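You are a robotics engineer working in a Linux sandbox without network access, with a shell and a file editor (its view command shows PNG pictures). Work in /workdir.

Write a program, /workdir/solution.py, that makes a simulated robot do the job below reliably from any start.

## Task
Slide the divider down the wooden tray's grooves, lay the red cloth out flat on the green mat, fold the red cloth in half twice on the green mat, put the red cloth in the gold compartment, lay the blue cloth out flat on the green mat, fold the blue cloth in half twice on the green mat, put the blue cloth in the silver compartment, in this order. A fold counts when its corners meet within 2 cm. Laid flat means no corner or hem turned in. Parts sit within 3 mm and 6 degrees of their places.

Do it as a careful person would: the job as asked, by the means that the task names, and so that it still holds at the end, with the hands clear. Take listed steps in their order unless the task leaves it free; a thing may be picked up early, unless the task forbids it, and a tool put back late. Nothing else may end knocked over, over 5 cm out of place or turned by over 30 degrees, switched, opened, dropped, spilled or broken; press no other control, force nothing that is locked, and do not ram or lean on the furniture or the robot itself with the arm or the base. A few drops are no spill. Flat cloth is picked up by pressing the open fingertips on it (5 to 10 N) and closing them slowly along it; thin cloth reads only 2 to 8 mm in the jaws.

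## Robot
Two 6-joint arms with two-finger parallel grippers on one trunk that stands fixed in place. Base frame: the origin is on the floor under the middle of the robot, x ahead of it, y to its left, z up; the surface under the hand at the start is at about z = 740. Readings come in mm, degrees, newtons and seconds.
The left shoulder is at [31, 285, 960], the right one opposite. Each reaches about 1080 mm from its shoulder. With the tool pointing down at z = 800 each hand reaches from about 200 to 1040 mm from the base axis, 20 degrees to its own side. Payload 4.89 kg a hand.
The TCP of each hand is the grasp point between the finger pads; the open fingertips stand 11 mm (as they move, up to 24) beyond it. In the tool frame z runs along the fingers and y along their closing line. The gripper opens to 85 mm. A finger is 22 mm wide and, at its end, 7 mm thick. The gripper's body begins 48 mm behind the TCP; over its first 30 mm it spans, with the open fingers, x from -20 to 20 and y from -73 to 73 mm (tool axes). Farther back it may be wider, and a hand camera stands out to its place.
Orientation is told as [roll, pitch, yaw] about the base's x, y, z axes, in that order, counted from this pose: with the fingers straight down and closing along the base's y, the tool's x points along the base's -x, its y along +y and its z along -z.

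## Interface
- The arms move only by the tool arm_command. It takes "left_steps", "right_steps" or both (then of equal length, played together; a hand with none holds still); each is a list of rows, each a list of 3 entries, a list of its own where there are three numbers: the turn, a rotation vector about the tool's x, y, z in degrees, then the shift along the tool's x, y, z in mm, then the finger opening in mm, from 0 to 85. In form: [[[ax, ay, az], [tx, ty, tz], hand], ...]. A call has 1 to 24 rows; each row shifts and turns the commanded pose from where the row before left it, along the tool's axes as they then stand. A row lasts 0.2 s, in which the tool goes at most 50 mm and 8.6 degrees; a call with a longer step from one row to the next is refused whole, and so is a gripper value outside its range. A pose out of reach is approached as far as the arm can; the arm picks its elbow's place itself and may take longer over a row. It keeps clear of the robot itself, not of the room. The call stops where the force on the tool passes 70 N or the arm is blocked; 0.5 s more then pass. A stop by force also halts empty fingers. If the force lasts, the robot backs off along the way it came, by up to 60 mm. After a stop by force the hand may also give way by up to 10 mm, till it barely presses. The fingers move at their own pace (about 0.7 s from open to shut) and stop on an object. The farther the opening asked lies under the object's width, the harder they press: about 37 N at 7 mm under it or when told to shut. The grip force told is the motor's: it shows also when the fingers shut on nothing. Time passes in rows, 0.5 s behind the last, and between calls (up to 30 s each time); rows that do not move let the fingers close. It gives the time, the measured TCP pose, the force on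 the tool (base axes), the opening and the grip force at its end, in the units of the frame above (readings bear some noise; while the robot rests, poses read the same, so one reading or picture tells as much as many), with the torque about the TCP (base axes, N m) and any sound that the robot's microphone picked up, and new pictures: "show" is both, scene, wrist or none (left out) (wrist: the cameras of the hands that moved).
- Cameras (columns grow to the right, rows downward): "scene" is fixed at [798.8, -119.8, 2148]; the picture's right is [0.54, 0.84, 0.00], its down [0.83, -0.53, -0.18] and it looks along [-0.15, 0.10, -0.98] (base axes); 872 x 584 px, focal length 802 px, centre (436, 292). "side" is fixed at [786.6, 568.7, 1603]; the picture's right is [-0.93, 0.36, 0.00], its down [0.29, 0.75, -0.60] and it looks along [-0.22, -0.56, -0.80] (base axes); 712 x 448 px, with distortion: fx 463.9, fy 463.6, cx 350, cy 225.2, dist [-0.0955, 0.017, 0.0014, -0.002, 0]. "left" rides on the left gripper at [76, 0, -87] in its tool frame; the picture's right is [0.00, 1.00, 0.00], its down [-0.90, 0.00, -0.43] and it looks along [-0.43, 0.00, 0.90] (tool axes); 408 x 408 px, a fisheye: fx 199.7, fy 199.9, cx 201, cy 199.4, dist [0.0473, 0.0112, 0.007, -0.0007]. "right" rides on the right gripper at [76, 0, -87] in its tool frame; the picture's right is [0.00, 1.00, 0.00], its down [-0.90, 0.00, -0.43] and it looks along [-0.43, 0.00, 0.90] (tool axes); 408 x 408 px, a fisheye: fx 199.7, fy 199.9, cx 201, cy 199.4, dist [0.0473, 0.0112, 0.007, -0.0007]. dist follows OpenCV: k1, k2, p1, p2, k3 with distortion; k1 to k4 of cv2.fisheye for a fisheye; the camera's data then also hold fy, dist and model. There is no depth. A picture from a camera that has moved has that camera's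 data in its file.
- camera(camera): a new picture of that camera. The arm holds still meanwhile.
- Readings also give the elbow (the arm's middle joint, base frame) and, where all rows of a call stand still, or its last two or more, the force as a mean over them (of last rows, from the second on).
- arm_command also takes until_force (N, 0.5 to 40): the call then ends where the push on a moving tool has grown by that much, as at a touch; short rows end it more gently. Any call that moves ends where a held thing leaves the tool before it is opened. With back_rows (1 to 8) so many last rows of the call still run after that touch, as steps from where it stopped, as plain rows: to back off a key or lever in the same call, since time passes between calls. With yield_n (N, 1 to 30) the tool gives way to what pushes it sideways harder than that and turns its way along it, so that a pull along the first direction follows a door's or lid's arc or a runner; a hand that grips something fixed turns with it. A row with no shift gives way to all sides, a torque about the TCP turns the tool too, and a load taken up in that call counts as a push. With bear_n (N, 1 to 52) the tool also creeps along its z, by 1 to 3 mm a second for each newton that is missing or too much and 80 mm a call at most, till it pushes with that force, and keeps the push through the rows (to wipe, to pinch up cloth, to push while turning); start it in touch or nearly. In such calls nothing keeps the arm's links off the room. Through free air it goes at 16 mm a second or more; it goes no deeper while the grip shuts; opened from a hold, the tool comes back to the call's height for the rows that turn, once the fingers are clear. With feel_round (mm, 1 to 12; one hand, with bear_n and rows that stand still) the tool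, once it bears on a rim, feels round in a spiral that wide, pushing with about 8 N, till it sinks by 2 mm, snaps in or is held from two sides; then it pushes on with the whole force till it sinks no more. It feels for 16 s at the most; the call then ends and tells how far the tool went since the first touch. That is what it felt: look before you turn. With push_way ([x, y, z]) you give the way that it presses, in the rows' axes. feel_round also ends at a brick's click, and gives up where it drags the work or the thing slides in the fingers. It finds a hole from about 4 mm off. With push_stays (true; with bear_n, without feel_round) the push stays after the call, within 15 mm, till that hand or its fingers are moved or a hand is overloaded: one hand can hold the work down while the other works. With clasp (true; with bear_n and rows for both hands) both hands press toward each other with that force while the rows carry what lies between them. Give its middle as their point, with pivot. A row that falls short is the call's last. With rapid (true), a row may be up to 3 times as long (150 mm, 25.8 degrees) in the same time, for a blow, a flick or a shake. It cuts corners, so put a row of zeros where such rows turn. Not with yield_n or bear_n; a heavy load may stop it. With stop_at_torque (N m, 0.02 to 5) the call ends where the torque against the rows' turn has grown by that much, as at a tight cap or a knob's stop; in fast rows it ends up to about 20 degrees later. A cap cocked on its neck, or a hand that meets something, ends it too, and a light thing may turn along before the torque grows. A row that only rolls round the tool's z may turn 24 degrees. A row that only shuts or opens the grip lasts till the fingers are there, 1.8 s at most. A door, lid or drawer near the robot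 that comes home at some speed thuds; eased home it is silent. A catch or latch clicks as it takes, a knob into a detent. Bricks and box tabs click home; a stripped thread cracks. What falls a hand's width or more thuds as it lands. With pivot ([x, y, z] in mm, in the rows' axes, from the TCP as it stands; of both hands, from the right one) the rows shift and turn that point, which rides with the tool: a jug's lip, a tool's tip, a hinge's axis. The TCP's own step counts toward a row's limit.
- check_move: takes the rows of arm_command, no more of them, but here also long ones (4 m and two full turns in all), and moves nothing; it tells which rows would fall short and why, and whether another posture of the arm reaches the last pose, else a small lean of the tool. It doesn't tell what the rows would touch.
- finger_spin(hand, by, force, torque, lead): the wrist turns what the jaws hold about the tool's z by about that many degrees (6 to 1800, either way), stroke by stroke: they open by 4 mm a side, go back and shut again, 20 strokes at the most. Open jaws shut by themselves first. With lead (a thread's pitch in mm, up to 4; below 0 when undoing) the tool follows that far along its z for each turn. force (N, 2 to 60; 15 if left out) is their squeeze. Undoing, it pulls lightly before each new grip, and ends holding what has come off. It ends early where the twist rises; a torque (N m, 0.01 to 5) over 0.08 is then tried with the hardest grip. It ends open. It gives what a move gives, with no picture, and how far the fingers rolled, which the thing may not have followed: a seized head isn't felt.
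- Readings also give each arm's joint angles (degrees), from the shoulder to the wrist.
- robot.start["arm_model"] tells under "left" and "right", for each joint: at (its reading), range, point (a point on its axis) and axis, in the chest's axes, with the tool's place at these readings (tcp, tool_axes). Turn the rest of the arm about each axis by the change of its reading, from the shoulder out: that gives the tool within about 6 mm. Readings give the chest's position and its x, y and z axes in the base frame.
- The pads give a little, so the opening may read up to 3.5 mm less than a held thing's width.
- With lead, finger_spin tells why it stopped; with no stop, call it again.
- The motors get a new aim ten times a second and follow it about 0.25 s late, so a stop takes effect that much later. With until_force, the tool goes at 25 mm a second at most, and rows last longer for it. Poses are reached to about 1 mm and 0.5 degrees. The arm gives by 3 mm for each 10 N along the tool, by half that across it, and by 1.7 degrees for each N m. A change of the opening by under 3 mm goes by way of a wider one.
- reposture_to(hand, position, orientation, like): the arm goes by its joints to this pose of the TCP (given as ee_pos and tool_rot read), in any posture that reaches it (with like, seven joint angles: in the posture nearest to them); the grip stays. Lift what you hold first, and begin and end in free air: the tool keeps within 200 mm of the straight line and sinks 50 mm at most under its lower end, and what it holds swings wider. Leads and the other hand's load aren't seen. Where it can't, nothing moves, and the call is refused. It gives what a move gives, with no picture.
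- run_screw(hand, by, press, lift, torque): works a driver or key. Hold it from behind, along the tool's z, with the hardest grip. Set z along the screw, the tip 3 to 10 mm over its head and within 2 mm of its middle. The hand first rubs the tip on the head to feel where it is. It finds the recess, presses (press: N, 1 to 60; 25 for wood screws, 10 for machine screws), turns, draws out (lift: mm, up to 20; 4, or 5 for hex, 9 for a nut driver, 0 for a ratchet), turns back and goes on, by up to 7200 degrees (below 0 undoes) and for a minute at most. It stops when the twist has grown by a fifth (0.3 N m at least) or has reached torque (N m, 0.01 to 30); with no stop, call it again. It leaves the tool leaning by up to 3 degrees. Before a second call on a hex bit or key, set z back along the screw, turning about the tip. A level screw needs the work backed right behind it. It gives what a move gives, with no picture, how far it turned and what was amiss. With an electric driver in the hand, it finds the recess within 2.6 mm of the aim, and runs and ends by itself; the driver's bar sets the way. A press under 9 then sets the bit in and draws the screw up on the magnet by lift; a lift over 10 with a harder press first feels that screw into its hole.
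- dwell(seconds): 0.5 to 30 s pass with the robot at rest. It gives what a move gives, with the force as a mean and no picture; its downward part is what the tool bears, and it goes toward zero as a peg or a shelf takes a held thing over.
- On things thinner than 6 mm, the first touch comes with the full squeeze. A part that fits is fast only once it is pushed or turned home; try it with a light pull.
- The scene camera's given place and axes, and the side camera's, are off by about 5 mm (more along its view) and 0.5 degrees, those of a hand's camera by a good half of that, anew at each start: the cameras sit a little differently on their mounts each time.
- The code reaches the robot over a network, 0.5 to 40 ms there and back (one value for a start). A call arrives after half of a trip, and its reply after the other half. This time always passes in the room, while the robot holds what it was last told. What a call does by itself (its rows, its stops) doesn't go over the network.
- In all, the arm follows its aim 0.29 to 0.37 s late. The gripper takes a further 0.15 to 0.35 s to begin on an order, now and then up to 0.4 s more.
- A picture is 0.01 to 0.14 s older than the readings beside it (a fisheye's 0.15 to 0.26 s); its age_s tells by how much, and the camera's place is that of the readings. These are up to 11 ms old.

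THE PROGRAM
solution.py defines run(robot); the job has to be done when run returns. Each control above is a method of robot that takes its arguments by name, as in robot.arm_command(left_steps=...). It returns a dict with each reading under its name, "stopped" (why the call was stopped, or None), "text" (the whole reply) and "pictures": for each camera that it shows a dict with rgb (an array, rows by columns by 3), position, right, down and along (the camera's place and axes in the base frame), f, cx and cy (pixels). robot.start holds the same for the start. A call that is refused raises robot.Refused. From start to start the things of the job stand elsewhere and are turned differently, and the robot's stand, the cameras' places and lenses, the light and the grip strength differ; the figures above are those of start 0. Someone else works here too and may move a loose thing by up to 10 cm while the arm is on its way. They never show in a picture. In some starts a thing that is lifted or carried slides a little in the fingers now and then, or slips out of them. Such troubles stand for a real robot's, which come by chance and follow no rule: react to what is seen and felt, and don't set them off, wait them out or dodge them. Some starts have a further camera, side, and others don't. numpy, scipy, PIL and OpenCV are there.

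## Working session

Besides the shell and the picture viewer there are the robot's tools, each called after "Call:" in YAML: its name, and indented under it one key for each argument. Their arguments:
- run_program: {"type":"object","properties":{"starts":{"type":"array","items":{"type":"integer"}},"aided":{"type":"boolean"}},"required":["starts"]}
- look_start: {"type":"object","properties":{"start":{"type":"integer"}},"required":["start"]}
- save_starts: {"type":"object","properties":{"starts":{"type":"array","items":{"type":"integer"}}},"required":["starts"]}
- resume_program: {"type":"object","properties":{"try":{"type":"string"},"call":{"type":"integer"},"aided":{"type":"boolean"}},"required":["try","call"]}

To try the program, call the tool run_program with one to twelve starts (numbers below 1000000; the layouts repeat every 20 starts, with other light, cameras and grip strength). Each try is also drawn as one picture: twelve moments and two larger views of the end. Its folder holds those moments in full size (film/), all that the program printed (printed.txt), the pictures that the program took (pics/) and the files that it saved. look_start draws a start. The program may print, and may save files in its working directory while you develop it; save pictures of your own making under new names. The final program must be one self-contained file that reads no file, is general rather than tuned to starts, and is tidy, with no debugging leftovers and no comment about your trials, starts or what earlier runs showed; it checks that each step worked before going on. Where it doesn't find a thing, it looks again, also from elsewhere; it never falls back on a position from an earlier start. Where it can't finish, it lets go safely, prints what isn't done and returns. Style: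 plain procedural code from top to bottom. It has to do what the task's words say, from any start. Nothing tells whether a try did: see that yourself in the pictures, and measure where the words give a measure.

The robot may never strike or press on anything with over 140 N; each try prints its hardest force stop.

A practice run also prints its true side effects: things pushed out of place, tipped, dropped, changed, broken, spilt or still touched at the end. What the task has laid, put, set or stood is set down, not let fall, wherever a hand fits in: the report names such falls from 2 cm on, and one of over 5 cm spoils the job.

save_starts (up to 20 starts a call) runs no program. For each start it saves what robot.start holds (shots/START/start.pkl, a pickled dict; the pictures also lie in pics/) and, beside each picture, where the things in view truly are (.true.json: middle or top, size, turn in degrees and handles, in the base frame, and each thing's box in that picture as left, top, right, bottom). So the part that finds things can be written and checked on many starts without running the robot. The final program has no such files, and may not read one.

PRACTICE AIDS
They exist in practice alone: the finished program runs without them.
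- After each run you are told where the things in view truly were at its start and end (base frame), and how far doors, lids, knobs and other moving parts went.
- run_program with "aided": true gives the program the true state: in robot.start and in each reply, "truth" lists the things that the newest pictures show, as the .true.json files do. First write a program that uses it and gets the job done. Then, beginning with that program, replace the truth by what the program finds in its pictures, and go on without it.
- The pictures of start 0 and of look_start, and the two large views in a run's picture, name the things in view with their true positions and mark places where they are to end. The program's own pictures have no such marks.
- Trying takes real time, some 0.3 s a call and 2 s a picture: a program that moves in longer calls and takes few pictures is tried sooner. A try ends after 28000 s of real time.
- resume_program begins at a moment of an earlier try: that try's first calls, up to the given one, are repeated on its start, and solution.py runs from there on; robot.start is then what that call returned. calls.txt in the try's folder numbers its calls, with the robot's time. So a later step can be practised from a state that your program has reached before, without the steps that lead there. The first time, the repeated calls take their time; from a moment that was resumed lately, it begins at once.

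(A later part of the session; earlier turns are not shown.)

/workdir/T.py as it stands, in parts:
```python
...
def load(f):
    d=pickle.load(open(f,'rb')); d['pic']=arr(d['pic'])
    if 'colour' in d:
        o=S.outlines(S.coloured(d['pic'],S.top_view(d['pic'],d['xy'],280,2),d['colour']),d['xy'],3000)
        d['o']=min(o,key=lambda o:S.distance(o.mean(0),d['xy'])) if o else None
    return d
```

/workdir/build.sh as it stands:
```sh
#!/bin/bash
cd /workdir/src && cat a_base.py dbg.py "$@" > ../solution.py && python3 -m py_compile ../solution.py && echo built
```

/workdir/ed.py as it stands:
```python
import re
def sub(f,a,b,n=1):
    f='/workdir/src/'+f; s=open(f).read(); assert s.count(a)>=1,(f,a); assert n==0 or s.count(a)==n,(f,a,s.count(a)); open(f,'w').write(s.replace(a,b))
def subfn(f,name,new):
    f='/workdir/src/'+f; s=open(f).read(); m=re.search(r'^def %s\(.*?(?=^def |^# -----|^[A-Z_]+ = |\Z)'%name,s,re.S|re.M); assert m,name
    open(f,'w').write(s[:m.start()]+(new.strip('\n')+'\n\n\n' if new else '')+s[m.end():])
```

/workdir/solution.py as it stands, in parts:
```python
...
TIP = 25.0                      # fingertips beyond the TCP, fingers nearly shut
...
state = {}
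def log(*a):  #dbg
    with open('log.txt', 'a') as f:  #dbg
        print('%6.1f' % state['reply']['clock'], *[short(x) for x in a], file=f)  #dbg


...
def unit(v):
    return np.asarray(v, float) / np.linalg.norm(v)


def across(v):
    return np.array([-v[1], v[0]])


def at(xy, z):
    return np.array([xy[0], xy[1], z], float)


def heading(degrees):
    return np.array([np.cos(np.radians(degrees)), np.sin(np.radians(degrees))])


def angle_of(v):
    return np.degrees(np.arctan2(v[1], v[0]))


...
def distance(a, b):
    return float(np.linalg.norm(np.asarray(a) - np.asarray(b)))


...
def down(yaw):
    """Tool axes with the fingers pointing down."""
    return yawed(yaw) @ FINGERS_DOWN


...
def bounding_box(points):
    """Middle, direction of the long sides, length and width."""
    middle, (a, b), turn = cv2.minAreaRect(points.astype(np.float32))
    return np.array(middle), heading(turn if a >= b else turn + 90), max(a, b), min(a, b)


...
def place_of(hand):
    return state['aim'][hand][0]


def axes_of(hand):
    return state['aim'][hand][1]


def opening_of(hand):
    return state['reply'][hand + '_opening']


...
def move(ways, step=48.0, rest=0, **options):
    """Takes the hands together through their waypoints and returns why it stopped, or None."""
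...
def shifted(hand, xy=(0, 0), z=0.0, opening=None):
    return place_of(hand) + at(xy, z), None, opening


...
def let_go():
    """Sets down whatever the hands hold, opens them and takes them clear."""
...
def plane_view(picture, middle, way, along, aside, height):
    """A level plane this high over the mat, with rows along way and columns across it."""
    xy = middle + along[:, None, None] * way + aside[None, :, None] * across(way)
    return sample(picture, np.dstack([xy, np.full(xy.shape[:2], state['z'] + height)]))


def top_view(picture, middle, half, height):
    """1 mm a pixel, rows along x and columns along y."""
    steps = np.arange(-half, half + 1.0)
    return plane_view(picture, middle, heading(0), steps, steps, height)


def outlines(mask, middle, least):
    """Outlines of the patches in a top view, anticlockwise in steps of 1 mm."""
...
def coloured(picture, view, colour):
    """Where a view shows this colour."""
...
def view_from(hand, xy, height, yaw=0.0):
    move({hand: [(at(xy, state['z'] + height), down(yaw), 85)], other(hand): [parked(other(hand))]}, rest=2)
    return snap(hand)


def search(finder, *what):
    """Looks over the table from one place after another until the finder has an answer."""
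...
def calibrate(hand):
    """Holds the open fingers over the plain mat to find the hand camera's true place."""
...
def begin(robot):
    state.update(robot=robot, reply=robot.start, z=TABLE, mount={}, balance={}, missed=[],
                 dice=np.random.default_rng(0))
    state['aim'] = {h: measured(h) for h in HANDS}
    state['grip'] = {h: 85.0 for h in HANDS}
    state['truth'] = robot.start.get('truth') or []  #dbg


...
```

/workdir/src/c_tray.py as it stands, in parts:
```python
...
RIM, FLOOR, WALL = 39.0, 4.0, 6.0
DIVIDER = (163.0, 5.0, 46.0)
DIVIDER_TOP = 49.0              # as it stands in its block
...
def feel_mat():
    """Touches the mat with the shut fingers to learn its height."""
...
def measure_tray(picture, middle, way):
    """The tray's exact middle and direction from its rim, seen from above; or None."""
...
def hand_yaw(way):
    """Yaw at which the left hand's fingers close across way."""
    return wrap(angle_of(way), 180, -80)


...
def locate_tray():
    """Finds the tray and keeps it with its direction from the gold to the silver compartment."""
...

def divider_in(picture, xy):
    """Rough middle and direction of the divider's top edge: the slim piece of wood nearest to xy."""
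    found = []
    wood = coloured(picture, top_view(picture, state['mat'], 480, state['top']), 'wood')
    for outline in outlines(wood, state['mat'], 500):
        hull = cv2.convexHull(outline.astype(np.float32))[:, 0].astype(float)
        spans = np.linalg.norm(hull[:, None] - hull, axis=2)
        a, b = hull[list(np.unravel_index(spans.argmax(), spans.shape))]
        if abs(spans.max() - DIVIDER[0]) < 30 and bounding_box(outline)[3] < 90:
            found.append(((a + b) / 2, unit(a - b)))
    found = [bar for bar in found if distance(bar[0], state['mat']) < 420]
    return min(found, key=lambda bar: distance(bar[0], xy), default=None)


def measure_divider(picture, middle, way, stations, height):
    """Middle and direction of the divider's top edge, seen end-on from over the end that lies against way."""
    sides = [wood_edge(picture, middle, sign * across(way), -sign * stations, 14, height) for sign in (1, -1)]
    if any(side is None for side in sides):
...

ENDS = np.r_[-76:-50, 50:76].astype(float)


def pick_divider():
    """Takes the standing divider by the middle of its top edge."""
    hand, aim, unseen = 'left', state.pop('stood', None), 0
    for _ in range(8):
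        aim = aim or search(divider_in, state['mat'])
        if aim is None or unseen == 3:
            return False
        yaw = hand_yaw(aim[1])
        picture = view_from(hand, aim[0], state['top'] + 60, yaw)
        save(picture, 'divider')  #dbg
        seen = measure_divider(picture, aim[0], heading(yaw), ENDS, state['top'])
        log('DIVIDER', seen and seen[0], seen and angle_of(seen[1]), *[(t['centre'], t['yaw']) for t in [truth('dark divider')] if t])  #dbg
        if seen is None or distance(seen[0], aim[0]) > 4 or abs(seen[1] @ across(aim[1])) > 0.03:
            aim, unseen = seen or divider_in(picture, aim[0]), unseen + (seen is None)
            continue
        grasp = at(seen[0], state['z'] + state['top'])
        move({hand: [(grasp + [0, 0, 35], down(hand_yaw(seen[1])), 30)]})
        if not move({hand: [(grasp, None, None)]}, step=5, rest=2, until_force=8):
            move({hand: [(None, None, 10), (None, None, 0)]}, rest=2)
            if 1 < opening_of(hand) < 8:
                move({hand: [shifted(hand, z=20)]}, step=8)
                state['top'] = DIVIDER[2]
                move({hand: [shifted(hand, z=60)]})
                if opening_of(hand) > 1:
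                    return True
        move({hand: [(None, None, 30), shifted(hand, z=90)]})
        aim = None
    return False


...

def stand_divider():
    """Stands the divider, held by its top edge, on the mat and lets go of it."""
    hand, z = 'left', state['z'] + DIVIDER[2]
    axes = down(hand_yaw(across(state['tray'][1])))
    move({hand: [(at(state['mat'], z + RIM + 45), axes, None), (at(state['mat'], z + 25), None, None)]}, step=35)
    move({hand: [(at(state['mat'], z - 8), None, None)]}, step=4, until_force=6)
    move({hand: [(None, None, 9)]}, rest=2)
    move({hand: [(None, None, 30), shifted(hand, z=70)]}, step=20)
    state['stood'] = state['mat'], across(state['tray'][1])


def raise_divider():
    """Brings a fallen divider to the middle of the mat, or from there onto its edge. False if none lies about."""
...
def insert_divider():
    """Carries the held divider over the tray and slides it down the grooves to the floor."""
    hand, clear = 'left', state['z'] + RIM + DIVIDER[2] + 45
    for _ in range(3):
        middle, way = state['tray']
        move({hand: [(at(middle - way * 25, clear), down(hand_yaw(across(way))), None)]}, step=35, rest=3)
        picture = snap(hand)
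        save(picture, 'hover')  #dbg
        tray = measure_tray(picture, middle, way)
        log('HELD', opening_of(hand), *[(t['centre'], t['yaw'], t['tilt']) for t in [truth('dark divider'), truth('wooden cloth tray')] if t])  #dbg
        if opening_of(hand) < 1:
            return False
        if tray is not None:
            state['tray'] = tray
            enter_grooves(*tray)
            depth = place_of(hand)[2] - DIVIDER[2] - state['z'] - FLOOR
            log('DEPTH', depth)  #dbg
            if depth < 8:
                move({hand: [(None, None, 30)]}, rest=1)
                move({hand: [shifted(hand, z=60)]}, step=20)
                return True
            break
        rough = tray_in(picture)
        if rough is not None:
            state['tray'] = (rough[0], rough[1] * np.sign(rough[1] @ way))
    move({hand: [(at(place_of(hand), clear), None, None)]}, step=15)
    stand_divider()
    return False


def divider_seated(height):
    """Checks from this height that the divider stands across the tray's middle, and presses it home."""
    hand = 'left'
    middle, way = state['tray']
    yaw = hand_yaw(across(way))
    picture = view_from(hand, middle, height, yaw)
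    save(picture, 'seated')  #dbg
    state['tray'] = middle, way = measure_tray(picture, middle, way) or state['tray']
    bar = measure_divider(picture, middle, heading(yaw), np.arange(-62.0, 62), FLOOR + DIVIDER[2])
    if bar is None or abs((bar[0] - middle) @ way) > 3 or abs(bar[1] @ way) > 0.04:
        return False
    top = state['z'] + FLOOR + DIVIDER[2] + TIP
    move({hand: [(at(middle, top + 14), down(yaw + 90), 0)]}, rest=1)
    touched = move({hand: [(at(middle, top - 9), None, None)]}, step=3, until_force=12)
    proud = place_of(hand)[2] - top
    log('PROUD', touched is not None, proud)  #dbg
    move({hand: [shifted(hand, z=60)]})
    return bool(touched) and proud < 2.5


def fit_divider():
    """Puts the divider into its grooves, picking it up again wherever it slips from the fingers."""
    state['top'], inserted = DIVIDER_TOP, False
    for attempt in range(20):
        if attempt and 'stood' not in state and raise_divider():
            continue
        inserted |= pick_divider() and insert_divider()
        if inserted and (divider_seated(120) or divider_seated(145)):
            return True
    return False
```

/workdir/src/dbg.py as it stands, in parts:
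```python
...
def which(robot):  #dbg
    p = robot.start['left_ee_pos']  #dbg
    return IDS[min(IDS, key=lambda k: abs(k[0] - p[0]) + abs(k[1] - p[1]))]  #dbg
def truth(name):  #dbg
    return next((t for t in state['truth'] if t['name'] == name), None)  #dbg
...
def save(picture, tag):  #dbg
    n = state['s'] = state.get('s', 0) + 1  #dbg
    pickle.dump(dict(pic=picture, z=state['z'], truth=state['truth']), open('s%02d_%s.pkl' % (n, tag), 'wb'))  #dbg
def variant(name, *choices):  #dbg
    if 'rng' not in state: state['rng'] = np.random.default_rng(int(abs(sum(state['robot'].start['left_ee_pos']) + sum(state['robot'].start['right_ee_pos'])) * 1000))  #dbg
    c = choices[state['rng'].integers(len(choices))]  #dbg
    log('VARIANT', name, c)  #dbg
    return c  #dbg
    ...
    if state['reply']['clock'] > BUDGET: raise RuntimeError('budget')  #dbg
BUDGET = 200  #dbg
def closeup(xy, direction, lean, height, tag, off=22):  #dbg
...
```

```bash
cd /workdir; grep -h -B1 'DEPTH' runs/03[01]_start*/log.txt | grep -v '^--' | sed -E 's/real [0-9]+ //' | cut -c1-125 | paste - - | awk '{$1="";print}' | cut -c1-160; grep -h PROUD runs/030_start*/log.txt runs/027_start*/log.txt | awk '{printf "%s ", $4}'; cat > dz.py <<'E'
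import sys, pickle, cv2, numpy as np
import solution as m
ims=[]
for f in sys.argv[1:]:
    d=pickle.load(open(f,'rb')); p=d['pic']; m.state.update(z=d['z'])
    v=m.plane_view(p,np.array([614.,331]),m.heading(0),np.arange(-40,40,0.25),np.arange(-110,110,0.25),39)
    im=(255*(v[:,:,::-1].clip(0,255)/255)**0.7).astype(np.uint8).copy(); cv2.putText(im,f.split('start')[1][:14],(2,14),0,0.5,(0,0,255),1); ims.append(im)
cv2.imwrite('pics/a.png',np.vstack([np.hstack(ims[i:i+2]) for i in range(0,len(ims),2)]))
E
python3 dz.py $(ls runs/031_start16/s*seated.pkl | head -1) $(ls runs/031_start17/s*seated.pkl | head -1) $(ls runs/031_start16/s*_tray.pkl | head -1) $(ls runs/031_start17/s*_hover.pkl | head -1)
```

```text
 move 9 | l e[1, 1, 7] p[614.0, 332.6, 791.2] r[0, 0, -90] f[-1, 0, 1] o4.5 g36 EXTRA stopped in row 9 (left hand): the 54.4 DEPTH 0.79
 ENTER -5 True -0.7 58.7 DEPTH 43.0
 move 9 | l e[0, 0, 7] p[608.6, 334.4, 791.2] r[0, 0, -89] f[1, 1, 0] o5.1 g34 EXTRA stopped in row 9 (left hand): the 116.2 DEPTH 0.85
 move 9 | l e[0, 0, 6] p[612.8, 333.2, 790.5] r[0, 0, -90] f[-1, 0, 1] o4.8 g28 EXTRA stopped in row 9 (left hand): the 53.3 DEPTH 0.2
 move 9 | l e[0, 1, 7] p[613.5, 333.6, 791.4] r[0, 0, -90] f[0, 0, 1] o4.7 g37 EXTRA stopped in row 9 (left hand): the 54.1 DEPTH 0.56
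 move 9 | l e[-1, 0, 8] p[612.6, 331.5, 792.2] r[0, 0, -90] f[0, 0, 1] o4.6 g25 EXTRA stopped in row 9 (left hand): the 53.5 DEPTH 1.8
 move 9 | l e[0, 0, 6] p[612.3, 332.4, 790.7] r[0, 0, -90] f[1, 0, 0] o4.7 g18 EXTRA stopped in row 9 (left hand): the 55.5 DEPTH -0.2
 move 9 | l e[1, -1, 6] p[615.0, 332.2, 790.9] r[0, 0, -90] f[1, -1, 1] o4.9 g36 EXTRA stopped in row 9 (left hand): th 165.3 DEPTH 0.11
 move 9 | l e[0, -1, 6] p[614.1, 332.2, 791.2] r[0, 0, -90] f[-1, 0, 1] o4.8 g28 EXTRA stopped in row 9 (left hand): th 55.1 DEPTH 0.33
 move 9 | l e[0, -1, 7] p[613.9, 330.7, 791.8] r[0, 0, -90] f[0, 1, 0] o5.0 g34 EXTRA stopped in row 9 (left hand): the 54.5 DEPTH 1.3
 move 9 | l e[0, 1, 11] p[614.2, 333.6, 795.9] r[0, 0, -90] f[-1, 0, 1] o4.7 g24 EXTRA stopped in row 9 (left hand): th 52.4 DEPTH 5.3
 move 9 | l e[0, 0, 5] p[613.2, 332.8, 789.6] r[0, 0, -90] f[-2, 0, 10] o4.9 g42 160.6 DEPTH -6.0
 move 9 | l e[0, 0, 4] p[613.0, 332.6, 789.1] r[0, 0, -90] f[-1, 1, 8] o4.6 g28 200.7 DEPTH -6.0
 move 9 | l e[0, -1, 5] p[616.1, 332.3, 789.2] r[0, 0, -90] f[0, 0, 0] o4.9 g30 EXTRA stopped in row 9 (left hand): the 218.9 DEPTH -1.4
 move 9 | l e[0, 1, 5] p[613.4, 332.8, 789.5] r[0, 0, -90] f[0, 0, 1] o4.6 g41 EXTRA stopped in row 9 (left hand): the 205.7 DEPTH -1.1
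 move 9 | l e[0, 1, 4] p[614.5, 332.4, 788.6] r[0, 0, -90] f[-1, 1, 0] o4.8 g37 EXTRA stopped in row 9 (left hand): the 203.3 DEPTH -1.9
 move 9 | l e[1, 0, 10] p[614.4, 332.5, 795.2] r[0, 1, -90] f[0, 0, 2] o4.8 g40 EXTRA stopped in row 9 (left hand): the 88.5 DEPTH 4.4
 move 9 | l e[0, -1, 6] p[614.0, 331.3, 789.9] r[0, 0, -90] f[1, -1, 0] o4.9 g27 EXTRA stopped in row 9 (left hand): th 174.0 DEPTH -0.25
 move 9 | l e[1, -1, 5] p[614.0, 330.9, 789.6] r[0, 0, -90] f[0, 0, 0] o5.0 g32 EXTRA stopped in row 9 (left hand): the 188.7 DEPTH -0.67
 move 9 | l e[0, -1, 4] p[613.8, 332.0, 788.5] r[0, 0, -91] f[-2, 1, 7] o5.0 g40 191.7 DEPTH -6.0
 move 9 | l e[0, 0, 9] p[613.8, 333.1, 793.3] r[0, 1, -90] f[-1, 0, 2] o4.8 g34 EXTRA stopped in row 9 (left hand): the 86.2 DEPTH 2.7
 move 9 | l e[0, -1, 7] p[613.6, 330.6, 791.2] r[0, 0, -90] f[0, 1, 3] o4.8 g43 EXTRA stopped in row 9 (left hand): the 180.4 DEPTH 0.82
 ENTER -5 True 1.1 232.5 DEPTH 39.1
-0.81 -0.55 -0.5 -1.2 -0.63 -0.9 -0.79 -0.87 -0.8 -0.68 -0.63 -1.1 -0.94 -0.5 -0.87 -0.99 -0.43 -0.53 -0.89 -1.4 -0.67 -0.5 -0.74 
```

View /workdir/pics/a.png

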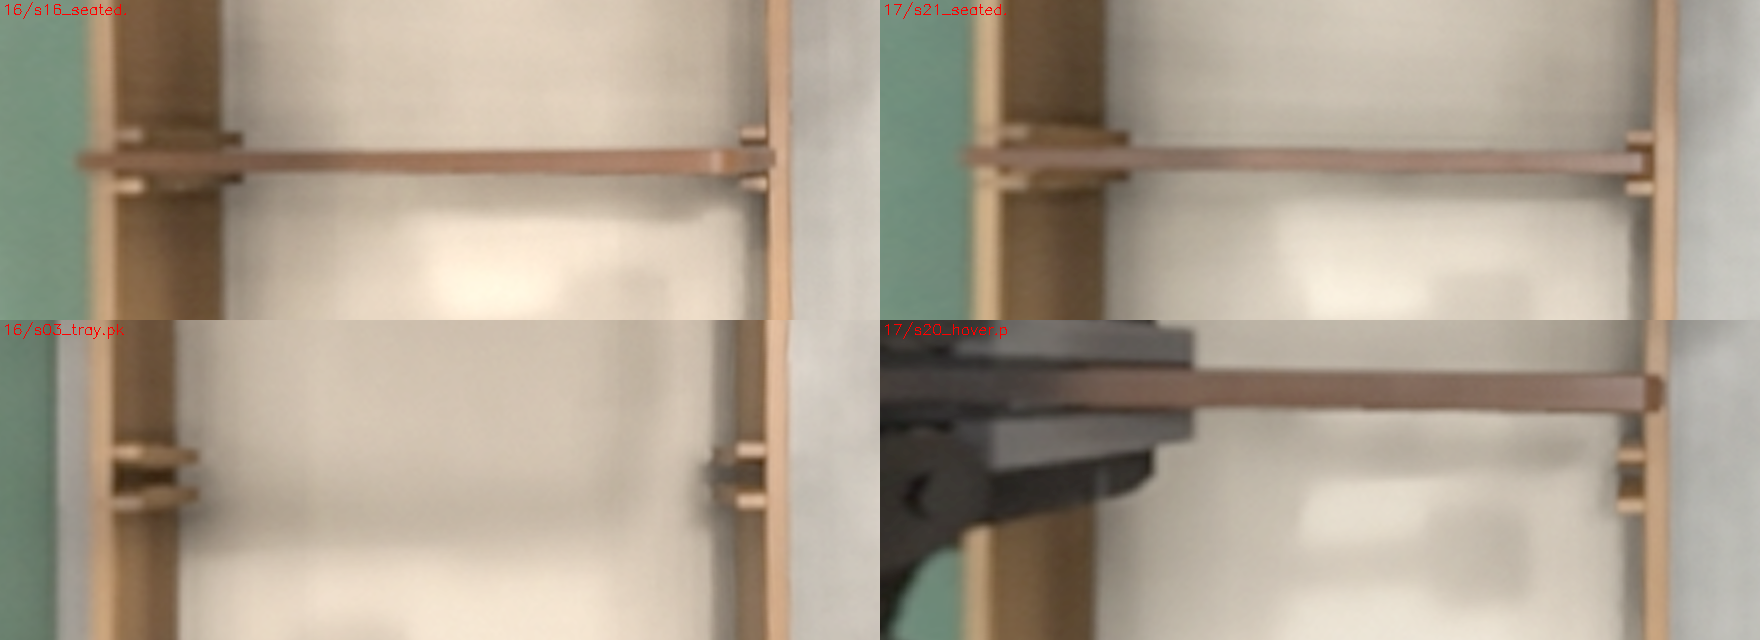

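```bash
cd /workdir; python3 - <<'E'
from ed import sub, subfn
subfn('c_tray.py','divider_in','''
def divider_in(picture, xy):
    """Rough middle and direction of the divider's top edge: the slim piece of wood nearest to xy."""
    view = top_view(picture, state['mat'], 480, state['top'])
    for shade in ('wood', 'dark wood'):
        found = []
        for outline in outlines(coloured(picture, view, shade), state['mat'], 500):
            hull = cv2.convexHull(outline.astype(np.float32))[:, 0].astype(float)
            spans = np.linalg.norm(hull[:, None] - hull, axis=2)
            a, b = hull[list(np.unravel_index(spans.argmax(), spans.shape))]
            slim = abs(spans.max() - DIVIDER[0]) < 30 and bounding_box(outline)[3] < 90
            if slim and distance((a + b) / 2, state['mat']) < 420:
                found.append(((a + b) / 2, unit(a - b)))
        if found:
            return min(found, key=lambda bar: distance(bar[0], xy))
    return None
''')
sub('c_tray.py','''ENDS = np.r_[-76:-50, 50:76].astype(float)


''','')
subfn('c_tray.py','pick_divider','''
def grip_top(middle, way, top):
    """Grips the standing divider by the middle of its top edge, and lifts it."""
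    hand, grasp = 'left', at(middle, state['z'] + top)
    move({hand: [(grasp + [0, 0, 35], down(hand_yaw(way)), 30)]})
    if not move({hand: [(grasp, None, None)]}, step=5, rest=2, until_force=8):
        move({hand: [(None, None, 10), (None, None, 0)]}, rest=2)
        if 1 < opening_of(hand) < 8:
            move({hand: [shifted(hand, z=20)]}, step=8)
            state['top'] = DIVIDER[2]
            move({hand: [shifted(hand, z=60)]})
            if opening_of(hand) > 1:
                return True
    move({hand: [(None, None, 30), shifted(hand, z=90)]})
    return False


def pick_divider():
    """Finds the standing divider, aims at it from close by and takes it."""
    aim, unseen = state.pop('stood', None), 0
    for _ in range(8):
        aim = aim or search(divider_in, state['mat'])
        if aim is None or unseen == 3:
            return False
        yaw = hand_yaw(aim[1])
        picture = view_from('left', aim[0], state['top'] + 60, yaw)
        save(picture, 'divider')  #dbg
        seen = measure_divider(picture, aim[0], heading(yaw), np.r_[-76.0:-50, 50:76], state['top'])
        log('DIVIDER', seen and seen[0], seen and angle_of(seen[1]), *[(t['centre'], t['yaw']) for t in [truth('dark divider')] if t])  #dbg
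        if seen is None or distance(seen[0], aim[0]) > 4 or abs(seen[1] @ across(aim[1])) > 0.03:
            aim, unseen = seen or divider_in(picture, aim[0]), unseen + (seen is None)
        elif grip_top(*seen, state['top']):
            return True
        else:
            aim = None
    return False
''')
sub('c_tray.py',"(at(state['mat'], z - 8), None, None)","(at(state['mat'], z - 18), None, None)")
sub('c_tray.py',"(at(state['mat'], z + 25), None, None)]}, step=35)","(at(state['mat'], z + 32), None, None)]}, step=35)")
sub('c_tray.py',"""        if opening_of(hand) < 1:
            return False
        if tray is not None:""","""        if opening_of(hand) < 1:
            return
        if tray is not None:""")
sub('c_tray.py',"""                move({hand: [shifted(hand, z=60)]}, step=20)
                return True
""","""                move({hand: [shifted(hand, z=60)]}, step=20)
                return
""")
sub('c_tray.py',"""    stand_divider()
    return False
""","""    stand_divider()
""")
subfn('c_tray.py','divider_seated','''
def press_home():
    """Presses on the divider if it stands across the tray's middle. Returns how far it stands proud, or None."""
    hand, top = 'left', state['z'] + FLOOR + DIVIDER[2] + TIP
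    for height in (120, 145):
        middle, way = state['tray']
        yaw = hand_yaw(across(way))
        picture = view_from(hand, middle, height, yaw)
        save(picture, 'seated')  #dbg
        state['tray'] = middle, way = measure_tray(picture, middle, way) or state['tray']
        bar = measure_divider(picture, middle, heading(yaw), np.arange(-62.0, 62), FLOOR + DIVIDER[2])
        if bar is None or abs((bar[0] - middle) @ way) > 3 or abs(bar[1] @ way) > 0.04:
            continue
        move({hand: [(at(middle, top + 45), down(yaw + 90), 0)]}, rest=1)
        touched = move({hand: [(at(middle, top - 9), None, None)]}, step=3, until_force=12)
        proud = place_of(hand)[2] - top
        log('PROUD', touched is not None, proud)  #dbg
        move({hand: [shifted(hand, z=60)]})
        if touched:
            return proud
    return None


def recover_divider():
    """Takes up a divider that has left the fingers, standing it on the mat first for a true grip."""
    if 'stood' not in state and not raise_divider() and pick_divider():
        stand_divider()
    return 'stood' in state and pick_divider()
''')
subfn('c_tray.py','fit_divider','''
def fit_divider():
    """Slides the divider down its grooves, and begins again where it sticks or slips from the fingers."""
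    state['top'] = DIVIDER_TOP
    held = pick_divider()
    for _ in range(20):
        if held:
            insert_divider()
        proud = None if 'stood' in state else press_home()
        if proud is None:
            held = recover_divider()
        elif proud > 2.5:
            held = grip_top(state['tray'][0], across(state['tray'][1]), FLOOR + DIVIDER[2] + proud)
        else:
            return True
    return False
''')
E
cat > src/e32.py <<'E'


def get_ready():
    state['mat'] = search(mat_in)
    for hand in ('right', 'left'):
        calibrate(hand)
    feel_mat()
    return locate_tray()


def run(robot):
    global insert_divider, grip_top
    begin(robot)
    real_insert, real_grip = insert_divider, grip_top
    variant('seed', 0)
    rng = state['rng']
    kind = which(robot) % 4
    log('KIND', kind)

    def deep_grip(middle, way, top):
        global grip_top
        grip_top = real_grip
        return real_grip(middle, way, top - 10)

    def drop_insert():
        global insert_divider
        insert_divider = real_insert
        xy, way = place_of('left')[:2], -axes_of('left')[:2, 0]
        if kind == 1:
            move({'left': [(at(xy + across(way) * 14, state['z'] + 64), None, None), (None, None, None), (None, None, 10), (None, None, 10), (None, None, 30)]}, step=15, rest=2)
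        else:
            middle, way = state['tray']
            goal = middle + (way * -25 if kind == 2 else way * rng.uniform(20, 90) - across(way) * rng.uniform(10, 50))
            move({'left': [(at(goal, state['z'] + 130), down(-90), None), (at(goal, state['z'] + (130 if kind == 2 else 92)), None, None)]}, step=35, rest=2)
            move({'left': [(None, None, 9)]}, rest=3)
        move({'left': [shifted('left', z=60)]})
        log('DROP1')

    if kind == 0:
        grip_top = deep_grip
    else:
        insert_divider = drop_insert
    try:
        get_ready()
        log('DIVIDER DONE', fit_divider())
    except Exception:
        log(traceback.format_exc())
    let_go()
E
sed -i 's/^BUDGET = 200/BUDGET = 150/' src/dbg.py; ./build.sh c_tray.py b_cloth.py e32.py; python3 -m pyflakes solution.py 2>&1 | head -5
```

```text
built
python3.13: No module named pyflakes
```

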